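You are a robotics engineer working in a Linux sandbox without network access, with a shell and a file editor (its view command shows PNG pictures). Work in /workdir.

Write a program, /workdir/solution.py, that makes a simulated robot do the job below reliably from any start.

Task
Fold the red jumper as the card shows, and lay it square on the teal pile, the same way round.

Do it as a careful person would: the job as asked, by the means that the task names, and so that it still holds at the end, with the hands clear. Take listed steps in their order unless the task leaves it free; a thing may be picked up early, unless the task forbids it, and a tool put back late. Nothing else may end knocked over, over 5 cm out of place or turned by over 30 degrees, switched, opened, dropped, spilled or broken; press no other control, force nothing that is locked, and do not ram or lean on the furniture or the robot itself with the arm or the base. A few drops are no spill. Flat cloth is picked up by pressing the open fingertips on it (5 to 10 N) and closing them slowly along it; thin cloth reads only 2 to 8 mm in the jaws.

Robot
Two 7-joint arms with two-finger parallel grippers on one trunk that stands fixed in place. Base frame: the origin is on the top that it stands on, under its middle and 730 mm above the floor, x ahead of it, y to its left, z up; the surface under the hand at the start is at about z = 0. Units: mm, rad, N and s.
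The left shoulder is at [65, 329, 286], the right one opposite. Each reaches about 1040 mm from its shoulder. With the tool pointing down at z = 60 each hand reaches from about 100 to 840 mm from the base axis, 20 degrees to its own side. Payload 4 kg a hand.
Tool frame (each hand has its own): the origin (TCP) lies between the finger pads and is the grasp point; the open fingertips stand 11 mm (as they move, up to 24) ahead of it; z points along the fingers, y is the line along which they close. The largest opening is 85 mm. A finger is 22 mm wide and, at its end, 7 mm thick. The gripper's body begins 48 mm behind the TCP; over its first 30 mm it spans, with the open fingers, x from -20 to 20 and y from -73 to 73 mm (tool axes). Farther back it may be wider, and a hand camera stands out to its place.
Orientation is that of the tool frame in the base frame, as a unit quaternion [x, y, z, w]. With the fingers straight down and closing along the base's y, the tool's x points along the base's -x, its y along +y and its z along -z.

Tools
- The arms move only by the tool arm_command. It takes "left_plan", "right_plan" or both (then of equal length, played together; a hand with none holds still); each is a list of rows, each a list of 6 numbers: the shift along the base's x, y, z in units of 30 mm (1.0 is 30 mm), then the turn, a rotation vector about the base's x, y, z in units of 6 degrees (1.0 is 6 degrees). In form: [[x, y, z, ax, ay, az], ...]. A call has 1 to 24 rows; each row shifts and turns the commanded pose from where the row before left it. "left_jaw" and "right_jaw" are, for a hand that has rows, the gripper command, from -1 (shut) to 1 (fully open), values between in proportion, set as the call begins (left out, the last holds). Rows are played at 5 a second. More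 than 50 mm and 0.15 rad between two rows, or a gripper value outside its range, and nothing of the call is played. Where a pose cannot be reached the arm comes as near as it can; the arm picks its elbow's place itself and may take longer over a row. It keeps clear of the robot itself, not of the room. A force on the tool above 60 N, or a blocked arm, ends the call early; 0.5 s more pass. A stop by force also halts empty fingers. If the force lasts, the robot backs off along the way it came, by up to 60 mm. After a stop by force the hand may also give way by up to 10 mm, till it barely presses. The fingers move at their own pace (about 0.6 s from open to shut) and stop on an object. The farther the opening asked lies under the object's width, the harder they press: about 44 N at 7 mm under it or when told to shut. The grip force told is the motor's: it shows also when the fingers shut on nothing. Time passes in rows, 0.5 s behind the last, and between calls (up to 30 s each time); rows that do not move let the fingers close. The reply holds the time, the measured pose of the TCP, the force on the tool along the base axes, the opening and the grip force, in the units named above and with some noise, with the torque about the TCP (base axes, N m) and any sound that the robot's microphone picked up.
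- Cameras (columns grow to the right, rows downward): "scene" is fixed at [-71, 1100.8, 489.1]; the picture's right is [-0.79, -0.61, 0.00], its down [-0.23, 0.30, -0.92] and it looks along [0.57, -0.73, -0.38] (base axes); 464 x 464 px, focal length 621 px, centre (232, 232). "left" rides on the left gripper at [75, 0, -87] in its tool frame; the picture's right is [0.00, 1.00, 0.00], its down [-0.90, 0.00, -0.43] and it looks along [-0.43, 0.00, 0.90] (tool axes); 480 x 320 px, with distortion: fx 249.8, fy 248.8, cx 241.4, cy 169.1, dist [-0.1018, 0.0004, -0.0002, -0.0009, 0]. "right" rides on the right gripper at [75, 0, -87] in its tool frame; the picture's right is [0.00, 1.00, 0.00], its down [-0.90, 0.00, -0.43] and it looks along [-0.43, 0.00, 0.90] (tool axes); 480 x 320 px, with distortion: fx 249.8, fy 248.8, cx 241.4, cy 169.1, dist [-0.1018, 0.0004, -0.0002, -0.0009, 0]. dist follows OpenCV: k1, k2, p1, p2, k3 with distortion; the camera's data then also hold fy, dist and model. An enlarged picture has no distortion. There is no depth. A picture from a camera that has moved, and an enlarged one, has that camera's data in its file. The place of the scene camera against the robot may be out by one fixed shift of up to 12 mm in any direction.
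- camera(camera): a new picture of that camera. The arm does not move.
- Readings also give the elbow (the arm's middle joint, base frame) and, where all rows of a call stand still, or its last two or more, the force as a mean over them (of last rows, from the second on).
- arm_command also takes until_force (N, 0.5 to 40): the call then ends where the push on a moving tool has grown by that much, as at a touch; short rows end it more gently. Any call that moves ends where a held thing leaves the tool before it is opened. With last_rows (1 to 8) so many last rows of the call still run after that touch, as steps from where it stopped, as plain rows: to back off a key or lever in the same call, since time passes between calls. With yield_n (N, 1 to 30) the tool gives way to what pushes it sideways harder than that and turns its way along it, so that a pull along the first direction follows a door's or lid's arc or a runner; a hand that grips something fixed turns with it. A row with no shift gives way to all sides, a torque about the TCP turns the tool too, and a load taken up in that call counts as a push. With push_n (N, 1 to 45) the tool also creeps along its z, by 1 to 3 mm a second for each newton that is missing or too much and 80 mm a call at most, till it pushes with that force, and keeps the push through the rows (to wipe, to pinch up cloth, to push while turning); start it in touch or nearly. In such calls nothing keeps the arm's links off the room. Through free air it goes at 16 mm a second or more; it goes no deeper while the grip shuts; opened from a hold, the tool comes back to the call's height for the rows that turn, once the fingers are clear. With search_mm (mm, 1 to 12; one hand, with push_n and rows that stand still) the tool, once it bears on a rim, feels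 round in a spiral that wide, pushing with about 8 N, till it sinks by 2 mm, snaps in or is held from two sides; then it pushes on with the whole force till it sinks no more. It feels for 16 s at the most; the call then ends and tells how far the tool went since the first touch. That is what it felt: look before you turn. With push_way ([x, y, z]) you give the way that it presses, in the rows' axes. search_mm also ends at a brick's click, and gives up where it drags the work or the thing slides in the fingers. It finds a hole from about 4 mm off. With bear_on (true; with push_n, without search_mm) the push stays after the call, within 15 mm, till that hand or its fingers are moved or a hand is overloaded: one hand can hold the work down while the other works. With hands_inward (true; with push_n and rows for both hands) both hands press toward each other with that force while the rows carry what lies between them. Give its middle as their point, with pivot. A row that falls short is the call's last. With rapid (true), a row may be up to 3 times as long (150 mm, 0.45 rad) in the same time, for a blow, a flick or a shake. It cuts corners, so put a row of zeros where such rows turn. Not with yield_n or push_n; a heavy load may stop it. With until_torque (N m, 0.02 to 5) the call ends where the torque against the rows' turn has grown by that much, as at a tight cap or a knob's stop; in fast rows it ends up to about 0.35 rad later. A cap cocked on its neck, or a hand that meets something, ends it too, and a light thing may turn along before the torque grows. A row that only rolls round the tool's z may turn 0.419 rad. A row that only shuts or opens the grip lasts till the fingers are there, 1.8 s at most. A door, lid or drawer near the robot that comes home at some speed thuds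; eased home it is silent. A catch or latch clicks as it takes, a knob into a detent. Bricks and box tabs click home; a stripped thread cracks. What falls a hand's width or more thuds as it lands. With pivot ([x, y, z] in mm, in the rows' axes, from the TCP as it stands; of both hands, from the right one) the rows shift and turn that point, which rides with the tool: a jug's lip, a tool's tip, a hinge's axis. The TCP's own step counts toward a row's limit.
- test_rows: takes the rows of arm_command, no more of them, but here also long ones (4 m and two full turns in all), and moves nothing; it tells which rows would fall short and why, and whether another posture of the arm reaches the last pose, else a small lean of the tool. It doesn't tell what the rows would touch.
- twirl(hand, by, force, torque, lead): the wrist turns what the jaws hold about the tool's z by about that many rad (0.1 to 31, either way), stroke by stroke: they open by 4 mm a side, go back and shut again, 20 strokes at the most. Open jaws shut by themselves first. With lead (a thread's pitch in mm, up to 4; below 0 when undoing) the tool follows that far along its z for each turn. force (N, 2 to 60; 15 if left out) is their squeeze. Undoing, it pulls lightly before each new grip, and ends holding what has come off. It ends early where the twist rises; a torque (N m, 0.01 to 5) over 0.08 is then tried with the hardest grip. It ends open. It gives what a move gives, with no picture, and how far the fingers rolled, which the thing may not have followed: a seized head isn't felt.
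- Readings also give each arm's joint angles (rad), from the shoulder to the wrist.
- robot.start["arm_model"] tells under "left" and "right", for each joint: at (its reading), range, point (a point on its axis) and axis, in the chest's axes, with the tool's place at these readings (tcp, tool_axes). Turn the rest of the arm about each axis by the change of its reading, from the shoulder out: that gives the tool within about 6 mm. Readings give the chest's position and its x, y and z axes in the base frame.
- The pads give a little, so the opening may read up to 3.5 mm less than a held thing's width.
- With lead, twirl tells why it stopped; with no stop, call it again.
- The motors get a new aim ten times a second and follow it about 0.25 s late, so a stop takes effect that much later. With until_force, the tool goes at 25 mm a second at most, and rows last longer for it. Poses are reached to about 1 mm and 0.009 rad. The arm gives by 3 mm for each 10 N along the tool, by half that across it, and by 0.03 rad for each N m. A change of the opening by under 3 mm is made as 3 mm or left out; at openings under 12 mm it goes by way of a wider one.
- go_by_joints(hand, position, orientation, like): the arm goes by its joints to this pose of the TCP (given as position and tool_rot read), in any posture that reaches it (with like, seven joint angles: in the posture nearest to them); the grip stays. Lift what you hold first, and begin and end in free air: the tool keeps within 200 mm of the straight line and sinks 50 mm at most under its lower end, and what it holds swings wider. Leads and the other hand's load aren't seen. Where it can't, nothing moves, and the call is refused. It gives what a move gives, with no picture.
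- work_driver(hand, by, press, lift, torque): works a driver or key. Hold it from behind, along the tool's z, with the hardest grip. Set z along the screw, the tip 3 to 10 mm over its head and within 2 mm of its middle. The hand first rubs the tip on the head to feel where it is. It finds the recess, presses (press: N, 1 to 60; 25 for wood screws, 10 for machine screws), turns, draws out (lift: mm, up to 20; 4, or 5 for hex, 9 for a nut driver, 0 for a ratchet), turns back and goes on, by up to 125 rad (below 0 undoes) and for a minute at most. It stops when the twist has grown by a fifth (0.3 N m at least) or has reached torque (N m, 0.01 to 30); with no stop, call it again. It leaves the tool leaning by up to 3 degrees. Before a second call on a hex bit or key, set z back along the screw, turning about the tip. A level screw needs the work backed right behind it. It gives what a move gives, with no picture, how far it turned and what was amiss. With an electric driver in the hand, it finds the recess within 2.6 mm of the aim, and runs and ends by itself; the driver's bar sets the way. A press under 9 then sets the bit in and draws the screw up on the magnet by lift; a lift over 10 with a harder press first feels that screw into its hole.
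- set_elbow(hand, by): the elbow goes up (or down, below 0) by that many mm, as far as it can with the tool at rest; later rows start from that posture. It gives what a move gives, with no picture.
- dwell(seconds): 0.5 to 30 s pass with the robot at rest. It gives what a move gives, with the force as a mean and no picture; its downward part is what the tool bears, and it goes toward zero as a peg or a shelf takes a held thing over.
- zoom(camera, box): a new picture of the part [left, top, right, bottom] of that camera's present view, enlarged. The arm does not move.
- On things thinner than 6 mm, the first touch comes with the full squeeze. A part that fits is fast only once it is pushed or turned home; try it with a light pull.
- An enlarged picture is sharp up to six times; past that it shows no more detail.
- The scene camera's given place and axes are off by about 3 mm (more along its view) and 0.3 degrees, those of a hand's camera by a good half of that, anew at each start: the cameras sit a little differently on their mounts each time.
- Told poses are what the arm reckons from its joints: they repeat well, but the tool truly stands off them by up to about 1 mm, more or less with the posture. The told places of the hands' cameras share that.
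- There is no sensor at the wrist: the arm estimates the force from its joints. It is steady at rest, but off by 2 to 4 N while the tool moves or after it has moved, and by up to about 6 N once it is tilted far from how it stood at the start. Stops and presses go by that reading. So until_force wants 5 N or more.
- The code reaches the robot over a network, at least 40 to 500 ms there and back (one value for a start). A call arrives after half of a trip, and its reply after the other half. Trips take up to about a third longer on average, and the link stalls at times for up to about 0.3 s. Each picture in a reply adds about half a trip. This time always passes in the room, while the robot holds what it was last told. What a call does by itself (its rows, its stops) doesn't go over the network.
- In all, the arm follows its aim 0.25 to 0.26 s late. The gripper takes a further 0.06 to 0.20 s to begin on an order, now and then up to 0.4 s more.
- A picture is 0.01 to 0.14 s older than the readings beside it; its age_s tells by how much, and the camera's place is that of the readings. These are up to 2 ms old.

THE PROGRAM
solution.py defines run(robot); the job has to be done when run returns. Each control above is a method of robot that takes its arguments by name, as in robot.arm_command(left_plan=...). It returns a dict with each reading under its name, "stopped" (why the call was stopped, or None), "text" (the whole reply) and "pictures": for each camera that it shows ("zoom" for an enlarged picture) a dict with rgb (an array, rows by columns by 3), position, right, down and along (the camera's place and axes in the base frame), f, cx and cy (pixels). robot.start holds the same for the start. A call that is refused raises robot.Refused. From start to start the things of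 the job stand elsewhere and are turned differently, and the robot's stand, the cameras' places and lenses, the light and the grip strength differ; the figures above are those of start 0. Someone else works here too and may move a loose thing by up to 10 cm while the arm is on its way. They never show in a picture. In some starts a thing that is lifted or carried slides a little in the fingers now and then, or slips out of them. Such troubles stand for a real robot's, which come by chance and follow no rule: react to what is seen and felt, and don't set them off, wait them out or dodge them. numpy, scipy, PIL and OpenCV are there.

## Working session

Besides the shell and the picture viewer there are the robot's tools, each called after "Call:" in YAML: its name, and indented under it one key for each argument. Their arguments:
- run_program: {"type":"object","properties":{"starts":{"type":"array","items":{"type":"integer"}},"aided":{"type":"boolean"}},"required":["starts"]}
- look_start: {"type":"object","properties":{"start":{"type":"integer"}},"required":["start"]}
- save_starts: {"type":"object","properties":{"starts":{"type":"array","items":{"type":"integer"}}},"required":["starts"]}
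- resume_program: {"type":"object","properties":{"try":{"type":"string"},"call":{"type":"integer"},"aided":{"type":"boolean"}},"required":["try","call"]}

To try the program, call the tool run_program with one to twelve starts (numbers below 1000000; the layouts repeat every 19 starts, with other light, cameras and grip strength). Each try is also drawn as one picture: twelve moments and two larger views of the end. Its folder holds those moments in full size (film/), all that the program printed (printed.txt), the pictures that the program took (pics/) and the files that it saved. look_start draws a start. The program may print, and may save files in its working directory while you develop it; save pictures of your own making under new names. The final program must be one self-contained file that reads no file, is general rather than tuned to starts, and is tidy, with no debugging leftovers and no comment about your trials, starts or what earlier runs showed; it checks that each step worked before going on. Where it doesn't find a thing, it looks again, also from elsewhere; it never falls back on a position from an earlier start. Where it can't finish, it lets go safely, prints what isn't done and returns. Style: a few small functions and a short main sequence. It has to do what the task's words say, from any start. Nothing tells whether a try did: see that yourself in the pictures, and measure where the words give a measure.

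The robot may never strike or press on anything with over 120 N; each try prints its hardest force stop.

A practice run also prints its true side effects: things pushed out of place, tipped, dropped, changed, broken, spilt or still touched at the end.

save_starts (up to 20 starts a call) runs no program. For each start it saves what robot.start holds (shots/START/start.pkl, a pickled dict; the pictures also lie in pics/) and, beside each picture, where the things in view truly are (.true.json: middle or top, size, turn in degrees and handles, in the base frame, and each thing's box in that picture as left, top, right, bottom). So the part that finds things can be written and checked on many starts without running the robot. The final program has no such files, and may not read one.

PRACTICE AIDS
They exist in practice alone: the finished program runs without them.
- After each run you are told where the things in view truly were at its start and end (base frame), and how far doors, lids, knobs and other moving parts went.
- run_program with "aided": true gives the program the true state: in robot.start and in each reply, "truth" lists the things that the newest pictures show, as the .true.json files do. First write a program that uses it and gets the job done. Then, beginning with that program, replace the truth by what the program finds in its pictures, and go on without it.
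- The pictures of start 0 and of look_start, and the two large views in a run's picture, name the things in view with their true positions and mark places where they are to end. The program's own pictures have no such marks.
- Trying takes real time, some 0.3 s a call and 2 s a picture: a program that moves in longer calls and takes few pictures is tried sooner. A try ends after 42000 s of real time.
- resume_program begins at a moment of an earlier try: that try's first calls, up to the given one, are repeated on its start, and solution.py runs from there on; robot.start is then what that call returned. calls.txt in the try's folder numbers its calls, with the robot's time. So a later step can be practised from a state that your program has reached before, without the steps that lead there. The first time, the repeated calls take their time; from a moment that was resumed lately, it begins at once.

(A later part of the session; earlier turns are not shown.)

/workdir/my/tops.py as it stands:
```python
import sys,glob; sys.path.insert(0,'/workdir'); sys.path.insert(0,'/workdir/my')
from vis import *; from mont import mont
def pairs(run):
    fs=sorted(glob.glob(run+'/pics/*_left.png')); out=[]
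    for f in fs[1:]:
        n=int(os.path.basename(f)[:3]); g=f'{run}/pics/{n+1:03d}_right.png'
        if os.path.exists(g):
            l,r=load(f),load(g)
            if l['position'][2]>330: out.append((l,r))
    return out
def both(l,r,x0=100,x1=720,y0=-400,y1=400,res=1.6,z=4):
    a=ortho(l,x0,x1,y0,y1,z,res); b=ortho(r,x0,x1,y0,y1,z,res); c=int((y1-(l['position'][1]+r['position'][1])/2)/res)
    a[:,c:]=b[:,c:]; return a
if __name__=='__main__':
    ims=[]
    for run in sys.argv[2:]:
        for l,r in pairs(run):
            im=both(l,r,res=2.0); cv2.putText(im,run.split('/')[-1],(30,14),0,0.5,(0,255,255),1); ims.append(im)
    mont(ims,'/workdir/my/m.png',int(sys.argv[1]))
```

```bash
cd /workdir && cat src/a_motion.py src/c_hands.py
```

```text
"""Folds the red jumper as the card shows and lays it on the teal pile.

Lengths are in mm and angles in degrees. A pose is that of the shut fingertips:
x, y, z, the heading of the hand's camera, and how far the tool points off the
vertical along x and y. On the jumper, u runs from the neck to the hem and v to
the robot's left.
"""
from functools import partial

import cv2
import numpy as np
from scipy.spatial.transform import Rotation, Slerp

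HANDS = ('left', 'right')
SIDE = {'left': 1, 'right': -1}
OTHER = {'left': 'right', 'right': 'left'}

UPPER_ARM, FOREARM, HAND, TIP = 421, 314, 334, 24
CARD_HALF, CARD_HEIGHT, CARD_SLOPE = 210, 265, 0.5
CARD_TO_WALL, CARD_TO_CORNER, SHELF_DEPTH, SHELF_HEIGHT = 223, 1180, 250, 608
NEAREST, FARTHEST, MOST_BEND = 256, 722, 1.94


class Trouble(Exception):
    """A step did not work."""


class Knock(Exception):
    """A hand has met something hard, so the room is not as it seemed."""


# ---------------------------------------------------------------- geometry

def unit(angle):
    return np.array([np.cos(np.radians(angle)), np.sin(np.radians(angle))])


def bearing(vector):
    return np.degrees(np.arctan2(vector[1], vector[0]))


def wrap(angle, period=360):
    return (angle + period / 2) % period - period / 2


def length(vectors):
    return np.linalg.norm(vectors, axis=-1, keepdims=True)


class Frame:
    """Axes u, v on the table."""

    def __init__(self, origin, angle):
        self.origin, self.angle = np.array(origin, float), angle
        self.u, self.v = unit(angle), unit(angle + 90)

    def at(self, u, v):
        return self.origin + u * self.u + v * self.v

    def local(self, points):
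        return (points - self.origin) @ np.array([self.u, self.v]).T


def pose(xy, z, heading, lean=(0, 0)):
    return np.array([*xy, z, heading, *lean], float)


def shifted(p, xy=(0, 0), z=0):
    return p + pose(xy, z, 0)


def rotation(p):
    lean = np.stack([p[..., 5], -p[..., 4], 0 * p[..., 4]], -1)
    turn = Rotation.from_rotvec(p[..., 3:4] * [0, 0, 1], degrees=True)
    return Rotation.from_rotvec(lean, degrees=True) * turn * Rotation.from_quat([1, 0, 0, 0])


def shoulder(hand):
    return np.array([60, 330 * SIDE[hand], 286.0])


def wrist_at(p):
    return p[..., :3] - rotation(p).apply([0, 0, HAND])


def hand_parts(path, wrist):
    """The middles of the gripper's body and of its camera."""
    body = path[:, :3] + (wrist - path[:, :3]) / 3
    return body, body + 75 * np.c_[unit(path[:, 3]).T, 0 * path[:, 3]]


def drawn_back(width):
    """How far the open fingertips stand behind the shut ones."""
    return np.interp(width, [0, 20, 40, 60, 85], [0, 0.4, 2.1, 5.6, 13])


def elbow_at(hand, wrist, swing):
    """Where the elbow is when it is swung outward by that angle from its highest place."""
    reach = length(wrist - shoulder(hand))
    along = (wrist - shoulder(hand)) / reach
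    out = np.cross([0, 0, 1], along)
    out /= length(out)
    foot = (UPPER_ARM ** 2 - FOREARM ** 2 + reach ** 2) / (2 * reach)
    radius = np.sqrt(np.maximum(UPPER_ARM ** 2 - foot ** 2, 1))
    up, aside = unit(swing)
    return shoulder(hand) + foot * along + radius * (up * np.cross(along, out) + aside * SIDE[hand] * out)


def arm_points(hand, wrist, swings):
    """Points along the forearm and the upper arm, for each of these swings."""
    elbows, parts = elbow_at(hand, wrist, np.c_[swings]), np.linspace(0, 1, 5)[:, None, None]
    return np.concatenate([elbows + parts * (wrist - elbows), elbows + parts[1:3] * (shoulder(hand) - elbows)])


def leans_back(hand, wrists):
    """Whether the upper arm passes the upright on this path; there a swing of the elbow would twist the shoulder."""
    return length(wrists - shoulder(hand) - [0, 0, UPPER_ARM]).min() < FOREARM + 5


def joint_angles(hand, wrist, turn, swing):
    elbow = elbow_at(hand, wrist, swing)
    upper = elbow - shoulder(hand)
    ahead = np.sign(upper[:2] @ (wrist - shoulder(hand))[:2])
    j1, j2 = np.radians(bearing(ahead * upper)), ahead * np.arccos(upper[2] / UPPER_ARM)
    link = Rotation.from_euler('ZY', [j1, j2])
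    fore = link.inv().apply(wrist - elbow)
    j3, j4 = np.radians(bearing(fore)), np.arccos(fore[2] / length(fore)[0])
    link = link * Rotation.from_euler('ZY', [j3, j4])
    j5, j6, j7 = (link.inv() * turn).as_euler('ZYZ')
    k = SIDE[hand]
    return np.array([-k * j1, j2, k * j3, j4, k * j5, j6, k * wrap(j7 - np.pi, 2 * np.pi)])


def drifting(hand, wrists, turns, swing):
    """The swings of the elbow along a path on which the arm moves its joints as little as it can."""
    swings = [swing]
    for i in range(1, len(wrists)):
        before = joint_angles(hand, wrists[i - 1], turns[i - 1], swings[-1])
        same, more = (wrap(joint_angles(hand, wrists[i], turns[i], swings[-1] + a) - before, np.pi) for a in (0, 1))
        swings.append(swings[-1] - np.clip((more - same) @ same / ((more - same) @ (more - same)), -6, 6))
    return np.array(swings)[:, None]


# ---------------------------------------------------------------- moving

class Arms:
    """Moves the hands along paths and keeps wrists and elbows clear of the room."""

    def __init__(self, robot):
        self.robot, self.state = robot, robot.start
        self.card = None
        self.heading, self.sunk = {}, dict.fromkeys(HANDS, 0)
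        for hand in HANDS:
            azimuth = bearing(np.array(self.state[hand + '_position']) - shoulder(hand))
            self.heading[hand] = azimuth - SIDE[hand] * np.degrees(self.state[hand + '_joint angles'][6])

    @property
    def wall(self):
        return self.card[0] + CARD_TO_WALL

    def pose(self, hand):
        tool = Rotation.from_quat(self.state[hand + '_tool_rot'])
        axis = tool.apply([0, 0, 1])
        lean = unit(bearing(axis)) * np.degrees(np.arccos(np.clip(-axis[2], -1, 1)))
        upright = Rotation.from_rotvec([-lean[1], lean[0], 0], degrees=True) * tool
        heading = self.heading[hand] + wrap(bearing(upright.apply([1, 0, 0])) - self.heading[hand])
        return np.array([*(self.state[hand + '_position'] + TIP * axis + self.sunk[hand]), heading, *lean])

    def width(self, hand):
        return self.state[hand + '_width']

    def wrist_flipped(self, hand):
        """Whether the wrist is bent backward, which leaves the hand little room to turn."""
        return self.state[hand + '_joint angles'][5] < 0

    def overlap(self, points, radius):
        """How far, along x, balls at these points reach into the wall, its shelf or the card."""
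        x, y, z = (points + [radius, 0, 0]).T
        shelf = np.minimum(x - (self.wall - SHELF_DEPTH), 3 * (z + radius - SHELF_HEIGHT))
        card = np.min([x + radius / 4 - self.card[0] - CARD_SLOPE * np.minimum(z, CARD_HEIGHT),
                       2 * (CARD_HEIGHT + radius - z), 2 * (CARD_HALF + radius - abs(y - self.card[1]))], 0)
        return np.max([x - self.wall, shelf, card, 0 * x], 0)

    def swing(self, hand):
        """By how much the elbow is swung outward now."""
        elbows = elbow_at(hand, wrist_at(self.pose(hand)), np.arange(-90, 91)[:, None])
        return np.argmin(length(elbows - self.state[hand + '_elbow'])) - 90

    def elbow_overlap(self, hand, wrists, swing):
        """How far, for each place of the wrist, the elbow reaches into the shelf and into the side wall."""
        elbows = elbow_at(hand, wrists, swing)
        (x, y, z), axle = elbows.T, np.cross(elbows - shoulder(hand), wrists - elbows)
        needed = np.interp(abs(axle / length(axle)).T[0], [0.65, 0.85], [85, 101])
        gap = np.hypot(np.maximum(self.wall - SHELF_DEPTH - x, 0), np.maximum(SHELF_HEIGHT - z, 0))
        return np.maximum([needed - gap, self.card[1] - CARD_TO_CORNER + 133 - y], 0)

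    def elbow_fault(self, hand, wrists, swings, margin):
        return max(self.elbow_overlap(hand, wrists, swings + off).max() for off in (-margin, 0, margin))

    def swing_elbow(self, hand, swing):
        """Lifts or lowers the elbow toward that swing, as far as that goes without passing over the top."""
        wrist, now = wrist_at(self.pose(hand)), self.swing(hand)
        aim = np.sign(now) * max(swing * np.sign(now), 12)
        if abs(aim - now) > 4 and (swing * now > 0 or abs(now) > 12):
            by = elbow_at(hand, wrist, aim)[2] - elbow_at(hand, wrist, now)[2]
            self.state = self.robot.set_elbow(hand=hand, by=float(by))

    def can_flip(self, hand):
        """Whether the hand has the free air that its arm needs to go by its joints."""
        p = self.pose(hand)
        return p[2] > 45 and length(p[:3] - self.pose(OTHER[hand])[:3])[0] > 150

    def swing_costs(self, hand, wrists, turns, rows):
        """For each swing that the elbow could take, how badly it would fare in the next rows of this path."""
        now, near = self.swing(hand), wrists[:rows]
        drift = drifting(hand, near, turns[:rows], now) - now
        outward = self.elbow_fault(hand, wrists, 10, 12) / 4

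        def cost(a):
            on_way = self.elbow_overlap(hand, wrists[0], np.linspace(now, a, 12)[:, None]).max(0)
            return (self.elbow_fault(hand, near, a + drift, 4 if a == now else 9) + abs(a - now) / 15
                    + outward * (a + drift.max() > (-3 if a == now else -9)) + 3 * max(on_way.max() - max(on_way[0], 8), 0))
        free = self.can_flip(hand)
        swings = [a for a in range(-51, 82, 3) if abs(a) > 10 and abs(a - now) > 4 and (free or a * now > 0)]
        return {a: cost(a) for a in [now] + swings if a >= now or elbow_at(hand, wrists[0], a)[0] > 40}

    def mind_elbows(self, costs):
        """Takes the cheapest pair of swings that keeps the arms apart."""
        left, right = (costs.get(h, {self.swing(h): 0}) for h in HANDS)
        limbs = [arm_points(h, wrist_at(self.pose(h)), list(c)) for h, c in zip(HANDS, (left, right))]
        gaps = length(limbs[0][:, None, :, None] - limbs[1][:, None]).min((0, 1, 4))
        total = np.hypot(np.c_[list(left.values())], list(right.values())) + 2 * np.maximum(138 - gaps, 0)
        best = {h: list(c)[i] for h, c, i in zip(HANDS, (left, right), np.unravel_index(total.argmin(), total.shape))}
        for hand in sorted((h for h in HANDS if best[h] != self.swing(h)), key=lambda h: self.swing(h) - best[h]):
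            swing, p = best[hand], self.pose(hand)
            say('    elbow', hand, self.swing(hand), '->', swing, wrist_at(p).round(), 'cost', round(total.min()), 'gap', round(gaps.flat[total.argmin()]))  # dev
            self.swing_elbow(hand, swing)
            if self.can_flip(hand) and self.swing(hand) * swing <= 0 and abs(self.swing(hand) - swing) > 6:
                self.go_by_joints(hand, p, np.clip(swing, -12, 12))
                self.swing_elbow(hand, swing)
            if abs(self.swing(hand) - swing) > 6: say('    elbow got', self.swing(hand))  # dev

    def is_tight(self, hand, wrists, turns):
        """Whether the elbow may meet something on this path; from an upright upper arm, it can drift either way."""
        upright = abs(self.state[hand + '_joint angles'][1]) < 0.2
        swings = [10, drifting(hand, wrists, turns, self.swing(hand))] + ([-20] if upright else [])
        if any(self.elbow_fault(hand, wrists, swing, 12) for swing in swings[2:]) and not any(self.elbow_fault(hand, wrists, swing, 12) for swing in swings[:2]): say('    newly tight', hand, wrists[0].round(), wrists[-1].round())  # dev
        return any(self.elbow_fault(hand, wrists, swing, 12) for swing in swings)

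    def safe_rows(self, hand, wrists, turns):
        """How many rows can be played before the elbow has to be seen to again."""
        drift = drifting(hand, wrists[:7], turns[:7], -30) + 30
        return max([2] + [n for n in range(3, 7) if not self.elbow_fault(hand, wrists[:n + 1], drift[:n + 1] - 30, 6)])

    def wrist_push(self, hand, paths, wrists):
        """The shift that takes the wrist into reach, and it and the camera away from all that they could meet."""
        tips, wrist = paths[hand][:, :3], wrists[hand]
        (body, camera), (other_body, other_camera) = (hand_parts(paths[h], wrists[h]) for h in (hand, OTHER[hand]))
        reach = length(wrist - shoulder(hand))
        push = (wrist - shoulder(hand)) / reach * (np.clip(reach, NEAREST, FARTHEST) - reach)
        forearm = (wrist - elbow_at(hand, wrist, 0)) / FOREARM
        inward, outward = (2 * self.elbow_overlap(hand, wrist, swing)[0] for swing in (-22, 22))
        can_retreat = np.clip((reach[:, 0] - NEAREST - 20) / 40, 0, 1)
        knuckles = [tips + 0.22 * (wrist - tips) + 48 * k * np.c_[unit(paths[hand][:, 3] + 90).T, 0 * reach] for k in (-1, 1)]
        push[:, 0] -= np.max([self.overlap(wrist - back * forearm, room) for back, room in ((0, 68), (80, 52), (160, 56))]
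                             + [4 * self.overlap(knuckle, 14) for knuckle in knuckles]
                             + [3 * self.overlap(camera, 26), inward * can_retreat], 0)
        push[:, 1] -= SIDE[hand] * np.minimum(inward, outward) * (1 - can_retreat)
        for h, part, room in ((hand, 0.4, 130), (OTHER[hand], 0.4, 135), (OTHER[hand], 1, 175)):
            off = (tips + part * (wrist - tips) - shoulder(h)) * [1, 1, 0]
            push[:, :1] += np.maximum(room - length(off), 0) / part
        bend = np.arccos(np.clip((forearm * (tips - wrist)).sum(1, keepdims=True) / HAND, -1, 1))
        push -= forearm * 150 * np.maximum(bend - MOST_BEND, 0)
        for off, room in ((wrist - wrists[OTHER[hand]], 175), (camera - other_body, 88), (body - other_camera, 88)):
            push += off / length(off) * np.maximum(room - length(off), 0) * 88 / room
        return push

    def eased(self, paths):
        """The tool's turns along the paths, leant no more than the wrists need."""
        count = len(next(iter(paths.values())))
        both = {h: paths.get(h, np.tile(self.pose(h), (count, 1))) for h in HANDS}
        wanted = {h: -rotation(both[h]).apply([0, 0, 1]) for h in HANDS}
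        wrist = {h: both[h][:, :3] + HAND * wanted[h] for h in HANDS}
        for _ in range(150):
            for h, path in paths.items():
                back = wrist[h] + 0.6 * self.wrist_push(h, both, wrist) - path[:, :3]
                wrist[h][1:] = (path[:, :3] + HAND * back / length(back))[1:]
        turns = {}
        for h, path in paths.items():
            back = (wrist[h] - path[:, :3]) / HAND
            least = np.c_[np.cross(wanted[h], back), 1 + (wanted[h] * back).sum(1)]
            turns[h] = Rotation.from_quat(least) * rotation(path)
        return turns

    def leant(self, hand, p, nearest=NEAREST):
        """The pose, leant across the fingers where that brings it into reach and leaves both tips level."""
        def cost(q):
            reach = length(wrist_at(q) - shoulder(hand))[0]
            return abs(reach - np.clip(reach, nearest, FARTHEST)) + 2 * length(q - p)[0]
        return min((p + pose((0, 0), 0, 0, a * unit(p[3])) for a in range(-28, 29)), key=cost)

    def touching(self, goals, width, press):
        """The goals at the height where the lowest fingertip is that far into the table."""
        turns = self.eased({h: np.array([shifted(g, z=-press - g[2])] * 2) for h, g in goals.items()})
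        corners = [[x, y * (width / 2 + 7), -drawn_back(width)] for x in (-11, 11) for y in (-1, 1)]
        return {h: pose(g[:2], -press - turns[h][1].apply(corners)[:, 2].min(), g[3], g[4:]) for h, g in goals.items()}

    def rows(self, goals, step, turn):
        """Places and turns of the tool, one for each row, through the goals."""
        knots = len(next(iter(goals.values())))
        fine = np.linspace(0, knots, 24 * knots + 1)
        paths = {h: np.array([np.interp(fine, range(knots + 1), c) for c in np.vstack([self.pose(h), g]).T]).T
                 for h, g in goals.items()}
        for h, path in paths.items():
            out = path[1:, :3] - shoulder(h)
            path[1:, :2] -= (out / length(out) * np.maximum(length(out) - (FARTHEST + HAND - 6), 0))[:, :2]
        turns = self.eased(paths)
        places = {h: paths[h][:, :3] - turns[h].apply([0, 0, TIP]) for h in paths}
        cost = [length(np.diff(places[h], axis=0))[:, 0] / step for h in paths]
        cost += [np.degrees((turns[h][1:] * turns[h][:-1].inv()).magnitude()) / turn for h in paths]
        clock = np.r_[0, np.cumsum(np.max(cost, 0) + 1e-6)]
        stops = clock[::24]
        ticks = np.concatenate([[0]] + [np.linspace(a, b, int(np.ceil(b - a)) + 1)[1:] for a, b in zip(stops, stops[1:])])
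        return {h: (np.array([np.interp(ticks, clock, c) for c in places[h].T]).T,
                    Slerp(clock, turns[h])(np.minimum(ticks, clock[-1]))) for h in paths}

    def move(self, goals, jaw=None, step=48, turn=8, pressing=False):
        """Takes each hand in goals through its pose or list of poses, both in step."""
        goals = {h: np.reshape(g, (-1, 6)) for h, g in goals.items()}
        rows = self.rows(goals, step, turn)
        count = len(next(iter(rows.values()))[0]) - 1
        wrists = {h: places - turns.apply([0, 0, HAND - TIP]) for h, (places, turns) in rows.items()}
        tight = [h for h in rows if self.is_tight(h, wrists[h], rows[h][1])]
        last = 0
        while last < count:
            call, first = {}, last
            size = min([24] + [self.safe_rows(h, wrists[h][first:], rows[h][1][first:]) for h in tight])
            last = first + -((first - count) // -((first - count) // size))
            self.mind_elbows({h: self.swing_costs(h, wrists[h][first:], rows[h][1][first:], last + 3 - first)
                              for h in tight if not leans_back(h, wrists[h][first:])})
            for h, (places, turns) in rows.items():
                spins = (turns[first + 1:last + 1] * turns[first:last].inv()).as_rotvec(degrees=True)
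                call[h + '_plan'] = np.c_[np.diff(places[first:last + 1], axis=0) / 30, spins / 6].tolist()
                if jaw is not None:
                    call[h + '_jaw'] = jaw / 42.5 - 1
            self.state = self.robot.arm_command(**call)
            for h, (places, turns) in rows.items():
                self.sunk[h] = (places[last] - self.state[h + '_position']) * (pressing and not self.state['stopped'])
                for aim in turns[first + 1:last + 1].apply([1, 0, 0]):
                    self.heading[h] += wrap(bearing(aim) - self.heading[h])
            if 'force' in (self.state['stopped'] or ''):
                raise Knock('a hand met something hard')
            miss = max(length(places[last] - self.state[h + '_position'])[0] for h, (places, _) in rows.items())
            if miss > 30:
                raise Trouble(f"a move ended {miss:.0f} mm short ({self.state['stopped'] or 'out of reach'})")

    def hold(self, hands, jaw):
        self.move({h: self.pose(h) for h in hands}, jaw)

    def go_by_joints(self, hand, p, swing):
        try:
            self.state = self.robot.go_by_joints(hand=hand, position=self.state[hand + '_position'],
                                                 orientation=rotation(p).as_quat().tolist(),
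                                                 like=joint_angles(hand, wrist_at(p), rotation(p), swing).tolist())
            self.heading[hand] = p[3]
        except self.robot.Refused:
            return

    def unwind(self, hand, heading=None):
        """Brings a free arm into its plain posture, elbow up as far as there is room, and turns the hand."""
        p = self.pose(hand)
        p[3] = p[3] if heading is None else heading
        swing = min(range(0, -37, -3), key=lambda a: self.elbow_fault(hand, wrist_at(p)[None], a, 9))
        self.swing_elbow(hand, swing)
        if abs(joint_angles(hand, wrist_at(p), rotation(p), swing) - self.state[hand + '_joint angles']).max() > 0.45:
            self.go_by_joints(hand, p, swing)
        if abs(self.heading[hand] - p[3]) > 30:
            self.move({hand: p})

    def picture(self, camera):
        return self.robot.camera(camera=camera)['pictures'][camera]


# ---------------------------------------------------------------- handling and looking

EMPTY, THINNEST, ALL_LAYERS = 0.7, 1.2, 3.3


def arc(start, end, rise, count=6):
    """Poses over an arch from one pose to another."""
    part = np.linspace(0, np.pi, count + 1)[1:, None]
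    return start + (end - start) * (1 - np.cos(part)) / 2 + np.sin(part) * pose((0, 0), rise, 0)


def pinch(arms, grips, width, inward=(0, 0), press=0.5, thickness=THINNEST):
    """Presses the open fingertips on the cloth and shuts them, the outer one sliding inward to the grip."""
    slide = np.array(inward) * width / 2
    if any(arms.overlap(g[:3], 22) for g in grips.values()):
        raise Trouble('the jumper lies too near to the wall or the card')
    for again in range(3):
        grips = {h: arms.leant(h, shifted(g, again * 3 * np.array(inward))) for h, g in grips.items()}
        down = arms.touching({h: shifted(g, -slide) for h, g in grips.items()}, width, press + again)
        arms.move({h: [shifted(g, z=np.clip(arms.pose(h)[2], 60, 110)), shifted(g, z=50)] for h, g in down.items()}, jaw=width)
        arms.move(down, step=25, pressing=True)
        log(arms, 'down')  # dev
        arms.move({h: [g, g] for h, g in arms.touching(grips, 0, press + again).items()}, jaw=0, step=20, pressing=True)
        log(arms, 'shut')  # dev
        grips = {h: g for h, g in grips.items() if arms.width(h) < (THINNEST if again else thickness)}
        if not grips:
            return
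        arms.hold(grips, width)
        arms.move({h: shifted(arms.pose(h), z=60) for h in grips})
    raise Trouble('the fingers did not catch the cloth')


def check_held(arms, hands):
    if any(arms.width(h) < EMPTY for h in hands):
        raise Trouble('the jumper slipped out of the fingers')


def let_go(arms, hands, way, width=26):
    """Opens the fingers, strokes the edge flat along that way and lifts them."""
    log(arms, 'laid')  # dev
    arms.hold(hands, width)
    arms.move({h: [shifted(arms.pose(h), way, 9), shifted(arms.pose(h), way, 75)] for h in hands})


def put_down(arms):
    """Lowers whatever the hands hold, opens them and lifts them clear."""
    holding = [h for h in HANDS if EMPTY < arms.width(h) < 20]
    for goal, hands, jaw in ((lambda p: shifted(p, z=min(100 - p[2], 0)), holding, None), (lambda p: p, HANDS, 40),
                             (lambda p: shifted(p, (-15, 0), max(170 - p[2], 0)), HANDS, 40)):
        try:
            if hands:
                arms.move({h: goal(arms.pose(h)) for h in hands}, jaw)
        except (Trouble, Knock):
            continue


def aside(arms, hand, y):
    """A pose where the hand waits on its own side of the line y."""
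    return pose((arms.wall - 320, max(y + 330 * SIDE[hand], arms.card[1] - 920)), 155, 45 * SIDE[hand])


def outward(hand, xy):
    """The heading that puts the camera on the hand's own side, as far as its wrist turns."""
    k = SIDE[hand]
    return k * min(90, 138 + k * bearing(xy - shoulder(hand)[:2]))


def look(arms, y):
    """The table points that the jumper covers, each half seen by the hand above it."""
    back, above = {}, {}
    for h, k in SIDE.items():
        p, xy = arms.pose(h), np.array([min(arms.wall - 360, 350), y + 130 * k])
        above[h] = pose(xy, 380, outward(h, xy), (0, 6 * k))
        back[h] = [shifted(p, z=max(100 - p[2], 0)),
                   pose((np.clip(p[0], xy[0] - 60, xy[0] + 40), y + k * max(k * (p[1] - y), 130)), max(p[2], 170),
                        p[3] if arms.wrist_flipped(h) else above[h][3])]
    for goals in (back, above):
        arms.move(goals, jaw=40)
        for h in HANDS:
            arms.unwind(h, above[h][3])
    log(arms, 'look')  # dev
    left, right = (sample(p, redness(p), GRID, 8) for p in map(arms.picture, HANDS))
    show_truth(arms)  # dev
    arms.move({h: shifted(arms.pose(h), z=-210) for h in HANDS})
    points = largest_patch(np.where(GRID[..., 1] > y, left, right) > RED)
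    if len(points) < 300:
        raise Trouble('the red jumper was not found')
    return points


def look_down(arms, xy):
    """A picture from straight above that place, taken with the left hand leant clear of the shelf."""
    arms.move({'left': pose(xy + [38, -50], 300, 90, (20, 12))})
    return arms.picture('left')
```

```bash
cd /workdir && cat src/b_vision.py
```

```text
# ---------------------------------------------------------------- seeing

RED, TEAL, PILE_HEIGHT, PILE_HALF = 0.17, -0.08, 51, 86
BODY_LENGTH, SHOULDER_OUT = 355, 152
FOLD_AT_SHOULDER, FOLD_AT_HEM = 94, 76
GRID = np.stack(np.meshgrid(np.arange(0, 780, 2.0), np.arange(-640, 900, 2.0), indexing='ij'), -1)


def project(picture, points):
    off = points - np.array(picture['position'])
    depth = np.maximum(off @ picture['along'], 1e-3)
    x, y = off @ picture['right'] / depth, off @ picture['down'] / depth
    k1, k2, p1, p2, k3 = picture.get('dist', np.zeros(5))
    r = np.minimum(x * x + y * y, 2.5)
    gain = 1 + r * (k1 + r * (k2 + r * k3))
    x, y = x * gain + 2 * p1 * x * y + p2 * (r + 2 * x * x), y * gain + p1 * (r + 2 * y * y) + 2 * p2 * x * y
    return picture['cx'] + picture['f'] * x, picture['cy'] + picture.get('fy', picture['f']) * y


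def redness(picture):
    """Above zero on red cloth and below it on teal, whatever the light."""
    rgb = cv2.GaussianBlur(picture['rgb'].astype(np.float32), (0, 0), 0.7)
    rgb *= 150 / np.percentile(rgb[:190].reshape(-1, 3), 60, axis=0)
    return (rgb[..., 0] - rgb[..., 1]) / (rgb.sum(-1) + 25)


def sample(picture, image, xy, z):
    """The image's values at a grid of places; 0 where they are out of view."""
    points = np.dstack([xy, np.broadcast_to(z, xy.shape[:2])])
    column, row = (a.astype(np.float32) for a in project(picture, points))
    return cv2.remap(image, column, row, cv2.INTER_LINEAR)


def largest_patch(mask, gap=3, link=1):
    """The table points of the largest part of a mask on GRID, its gaps filled and near pieces counted in."""
    mask = cv2.morphologyEx(mask.astype(np.uint8), cv2.MORPH_CLOSE, np.ones((gap, gap), np.uint8))
    mask = cv2.medianBlur(mask, 3)
    count, labels, stats, _ = cv2.connectedComponentsWithStats(cv2.dilate(mask, np.ones((link, link), np.uint8)))
    return GRID[labels * mask == 1 + np.argmax(stats[1:, 4])] if count > 1 else np.empty((0, 2))


def find_card(picture, near=None):
    """The middle of the card's foot, from its four red figures; None if they don't show."""
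    feet = GRID[120::2, 320::2]
    figures = [(y, z) for y in (-108, -92, 92, 108) for z in (93, 113, 180, 215)]
    blanks = [(y, z) for y in (-160, -45, 0, 45, 160) for z in (103, 160)] + [(y, z) for y in (-100, 100) for z in (60, 143)]
    red = np.clip(redness(picture) / 0.12, 0, 1).astype(np.float32)
    on, off = (np.mean([sample(picture, red, feet + [CARD_SLOPE * z, y], z) for y, z in spots], 0)
               for spots in (figures, blanks))
    score = cv2.GaussianBlur(on - off, (0, 0), 1.5)
    if near is not None:
        score[length(feet - near)[..., 0] > 115] = 0
    return feet[np.unravel_index(np.argmax(score), score.shape)] if score.max() > 0.25 else None


def find_pile(picture):
    """The frame of the teal pile seen from above, u toward its collar; None if it is not all in view."""
    red = sample(picture, redness(picture), GRID, PILE_HEIGHT - 6)
    teal = largest_patch(red < TEAL, 15)
    if len(teal) < 100:
        return None
    centre, size, angle = cv2.minAreaRect(teal.astype(np.float32))
    if not 165 < min(size) <= max(size) < 225:
        return None
    frames = [Frame(centre, wrap(angle + turn + 2)) for turn in (0, 90, 180, 270)]
    inside = (abs(frames[0].local(GRID)) < 72).all(-1)
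    band = GRID[inside & (red > 0.4 * np.median(red[inside]))]
    return min(frames, key=lambda f: f.local(band)[:, 0].mean() + f.local(band)[:, 0].std())


def pile_shift(picture, pile):
    """How far the pile's collar end shows beyond where it lay."""
    teal = pile.local(GRID[sample(picture, redness(picture), GRID, PILE_HEIGHT - 6) < TEAL])
    end = teal[(abs(teal - [95, 0]) < [45, 80]).all(1), 0]
    return max(np.percentile(end, 97) - PILE_HALF, 0) if len(end) > 60 else 0


def misfit(picture, pile):
    """By how much the worst edge of the red jumper is off that of the pile."""
    points = pile.local(largest_patch(sample(picture, redness(picture), GRID, 76) > RED, 15)) - [pile_shift(picture, pile), 0]
    return max(abs(k * edge(points, axis, k, -70, 70) - PILE_HALF) for axis in (0, 1) for k in (-1, 1))


def find_band(picture, pile):
    """How far along the pile the upper line of the red jumper's band lies, and how it is turned."""
    red, local = sample(picture, redness(picture), GRID, 78), pile.local(GRID)
    collar = edge(pile.local(largest_patch(red > RED, 15)), 0, 1, -60, 60)
    inside = (abs(local[..., 1]) < 60) & (abs(local[..., 0] - collar + 85) < 45)
    band = local[inside & (red < 0.6 * np.median(red[inside]))]
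    left, right = edge(band, 0, 1, 16, 56), edge(band, 0, 1, -56, -16)
    return (left + right) / 2, bearing([72, right - left])


def find_collar(picture, pile, line):
    """How far off the pile's middle the collar lies, from the dark arc of its seam above the band's line."""
    light = np.log(picture['rgb'][..., 0].astype(np.float32) + 8)
    seams = np.clip(cv2.GaussianBlur(light, (0, 0), 2) - cv2.GaussianBlur(light, (0, 0), 0.7), -0.03, 0.03)
    u, v = np.mgrid[12:28, -48:49][..., None]
    score = sum(sample(picture, seams, pile.at(line + u + 0.016 * t * t, v + t), 70) for t in range(-48, 49, 2))
    return v.flat[score.argmax()]


def find_tip(points, direction):
    """The middle of the cloth's outermost tip in that direction."""
    if not len(points):
        raise Trouble('the red jumper is out of view')
    tip = points[np.argmax(points @ unit(direction))]
    return points[length(points - tip)[:, 0] < 40].mean(0)


def edge(points, axis, sign, low, high):
    """The cloth's usual outer limit along one axis, between two values of the other."""
    across = points[:, 1 - axis]
    strips = [points[(across >= a) & (across < a + 4), axis] for a in np.arange(low, high, 4)]
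    limits = [(sign * strip).max() for strip in strips if len(strip)]
    if not limits:
        raise Trouble('the jumper does not lie as it should')
    return sign * (np.median(limits) + 0.7)


def sides(points, u):
    """The left and the right edge of the jumper's body at u."""
    body = points[abs(points[:, 1]) < 185]
    return np.array([edge(body, 1, k, u - 8, u + 8) for k in (1, -1)])


def find_body(points):
    """The frame of the spread jumper, from its hem and its sides."""
    body = Frame((0, np.median(points[points[:, 0] > points[:, 0].max() - 100, 1])), 0)
    back = np.array([-150, -120, -90, -60, -30])
    for _ in range(3):
        local = body.local(points)
        hem = edge(local, 0, 1, -70, 70)
        slope, v = np.polyfit(back, [sides(local, hem + b).mean() for b in back], 1)
        skew = (edge(local, 0, 1, v - 95, v - 35) - edge(local, 0, 1, v + 35, v + 95)) / 130
        angle = body.angle + bearing([1, 0.6 * slope + 0.4 * skew])
        body = Frame(body.at(hem, v) - BODY_LENGTH * unit(angle), angle)
    return body


def find_cuff(points, k):
    """The middle of the end of the sleeve that lies out to side k, and the sleeve's direction."""
    root = np.array([96, 40 * k])
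    sleeve = points[k * points[:, 1] > max(FOLD_AT_SHOULDER + 15, (k * points[:, 1]).max() - 70)] - root
    if len(sleeve) < 20:
        raise Trouble('the cuff was not found')
    end = sleeve[length(sleeve)[:, 0] > length(sleeve).max() - 45]
    along = end @ unit(bearing(end.mean(0)))
    reach = np.percentile(along, 97)
    direction = bearing(end[along > reach - 22].mean(0))
    return root + reach * unit(direction), direction
```

```bash
cd /workdir && ls; ls -d */ | head -30; cat my/judge.py; ls tries 2>/dev/null | tail -15
```

```text
__pycache__
build.sh
core.py
kin.py
lib.py
lib2.py
my
old
pics
runs
shots
solution.py
src
start0
vis.py
__pycache__/
my/
old/
pics/
runs/
shots/
src/
start0/
"""judge.py cols prefix "starts" [idx..]: last look-down in the pile's true end frame (my/ends.txt)"""
import sys,glob,re; sys.path.insert(0,'/workdir'); sys.path.insert(0,'/workdir/my')
from tops import *
from final import rect
import core as S
T={int(l.split()[0]):list(map(float,l.split()[1:])) for l in open('/workdir/my/ends.txt')}; ims=[]; only=sys.argv[3].split()
for run in sorted(glob.glob(f'/workdir/runs/{sys.argv[2]}_*')):
    s=int(run.split('start')[-1])
    if s not in T or (only and str(s) not in only): continue
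    t=T[s]; pile=S.Frame(t[3:5],t[5]+90); fs=sorted(glob.glob(run+'/pics/*_left.png'))
    for i in map(int,sys.argv[4:] or [-1]):
        p=load(fs[i]); q=pile.local(S.largest_patch(S.sample(p,S.redness(p),S.GRID,76)>S.RED,15))
        try: b=np.round(S.find_band(p,pile)); e=[round(S.edge(q,a,k,-70,70)) for a in (0,1) for k in (-1,1)]
        except S.Trouble: b=e=None
        print(s,f'L{s%19}',fs[i][-12:-9],'edges',e,'box',q.min(0).round(),q.max(0).round(),'neck',pile.local(np.array(t[:2])).round(),t[2],'band',b)
        im=rect(p,pile.origin,pile.angle,res=float(os.environ.get('RES',0.85))); cv2.putText(im,f'{s} {fs[i][-12:-9]}',(4,14),0,0.5,(255,0,0),1); ims.append(im)
mont(ims,'/workdir/my/m.png',int(sys.argv[1]))
```

```bash
cd /workdir && ls runs | tail -14; tail -45 runs/042*1536/calls.txt | cut -c1-260; RES=0.75 python3 my/judge.py 4 042 "1536" -4 -3 -2 -1
```

```text
041_start1530
041_start1531
042_start1532
042_start1533
042_start1534
042_start1535
042_start1536
042_start1537
042_start1538
042_start1565
042_start1584
042_start1603
042_start1622
042_start1641
108 225.3 s go_by_joints
109 227.9 s arm_command
110 227.9 s camera
111 228.0 s camera
112 229.9 s arm_command
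113 229.9 s camera
114 232.4 s arm_command
115 232.4 s camera
116 236.0 s arm_command
117 241.5 s go_by_joints
118 243.3 s arm_command
119 244.3 s arm_command
120 246.5 s arm_command
121 248.3 s arm_command
122 250.0 s arm_command
123 251.1 s arm_command
124 253.2 s arm_command
125 258.3 s arm_command
126 263.7 s arm_command
127 265.2 s dwell
128 269.7 s arm_command
129 271.6 s arm_command
130 275.8 s arm_command
131 279.1 s arm_command
132 281.1 s arm_command
133 281.1 s camera
134 285.8 s arm_command
135 287.9 s arm_command
136 291.2 s arm_command
137 291.2 s camera
138 295.1 s arm_command
139 296.6 s arm_command
140 297.6 s arm_command
141 300.9 s arm_command
142 300.9 s camera
143 304.1 s arm_command
144 305.6 s arm_command
145 306.6 s arm_command
146 308.1 s arm_command
147 309.6 s arm_command
148 310.6 s arm_command
149 313.9 s arm_command
150 313.9 s camera
151 316.1 s arm_command
152 317.1 s arm_command
1536 L16 163 edges [-134, 28, -87, 71] box [-135.  -92.] [31. 85.] neck [ 58. -17.] 58.0 band [-57.  -3.]
1536 L16 168 edges [-134, 26, -87, 71] box [-135.  -92.] [29. 85.] neck [ 58. -17.] 58.0 band [-56.  -4.]
1536 L16 173 edges [-98, 60, -75, 85] box [-100.  -79.] [71. 95.] neck [ 58. -17.] 58.0 band [-17.   2.]
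1536 L16 182 edges [-103, 59, -74, 83] box [-104.  -77.] [63. 94.] neck [ 58. -17.] 58.0 band [-24.   0.]
```

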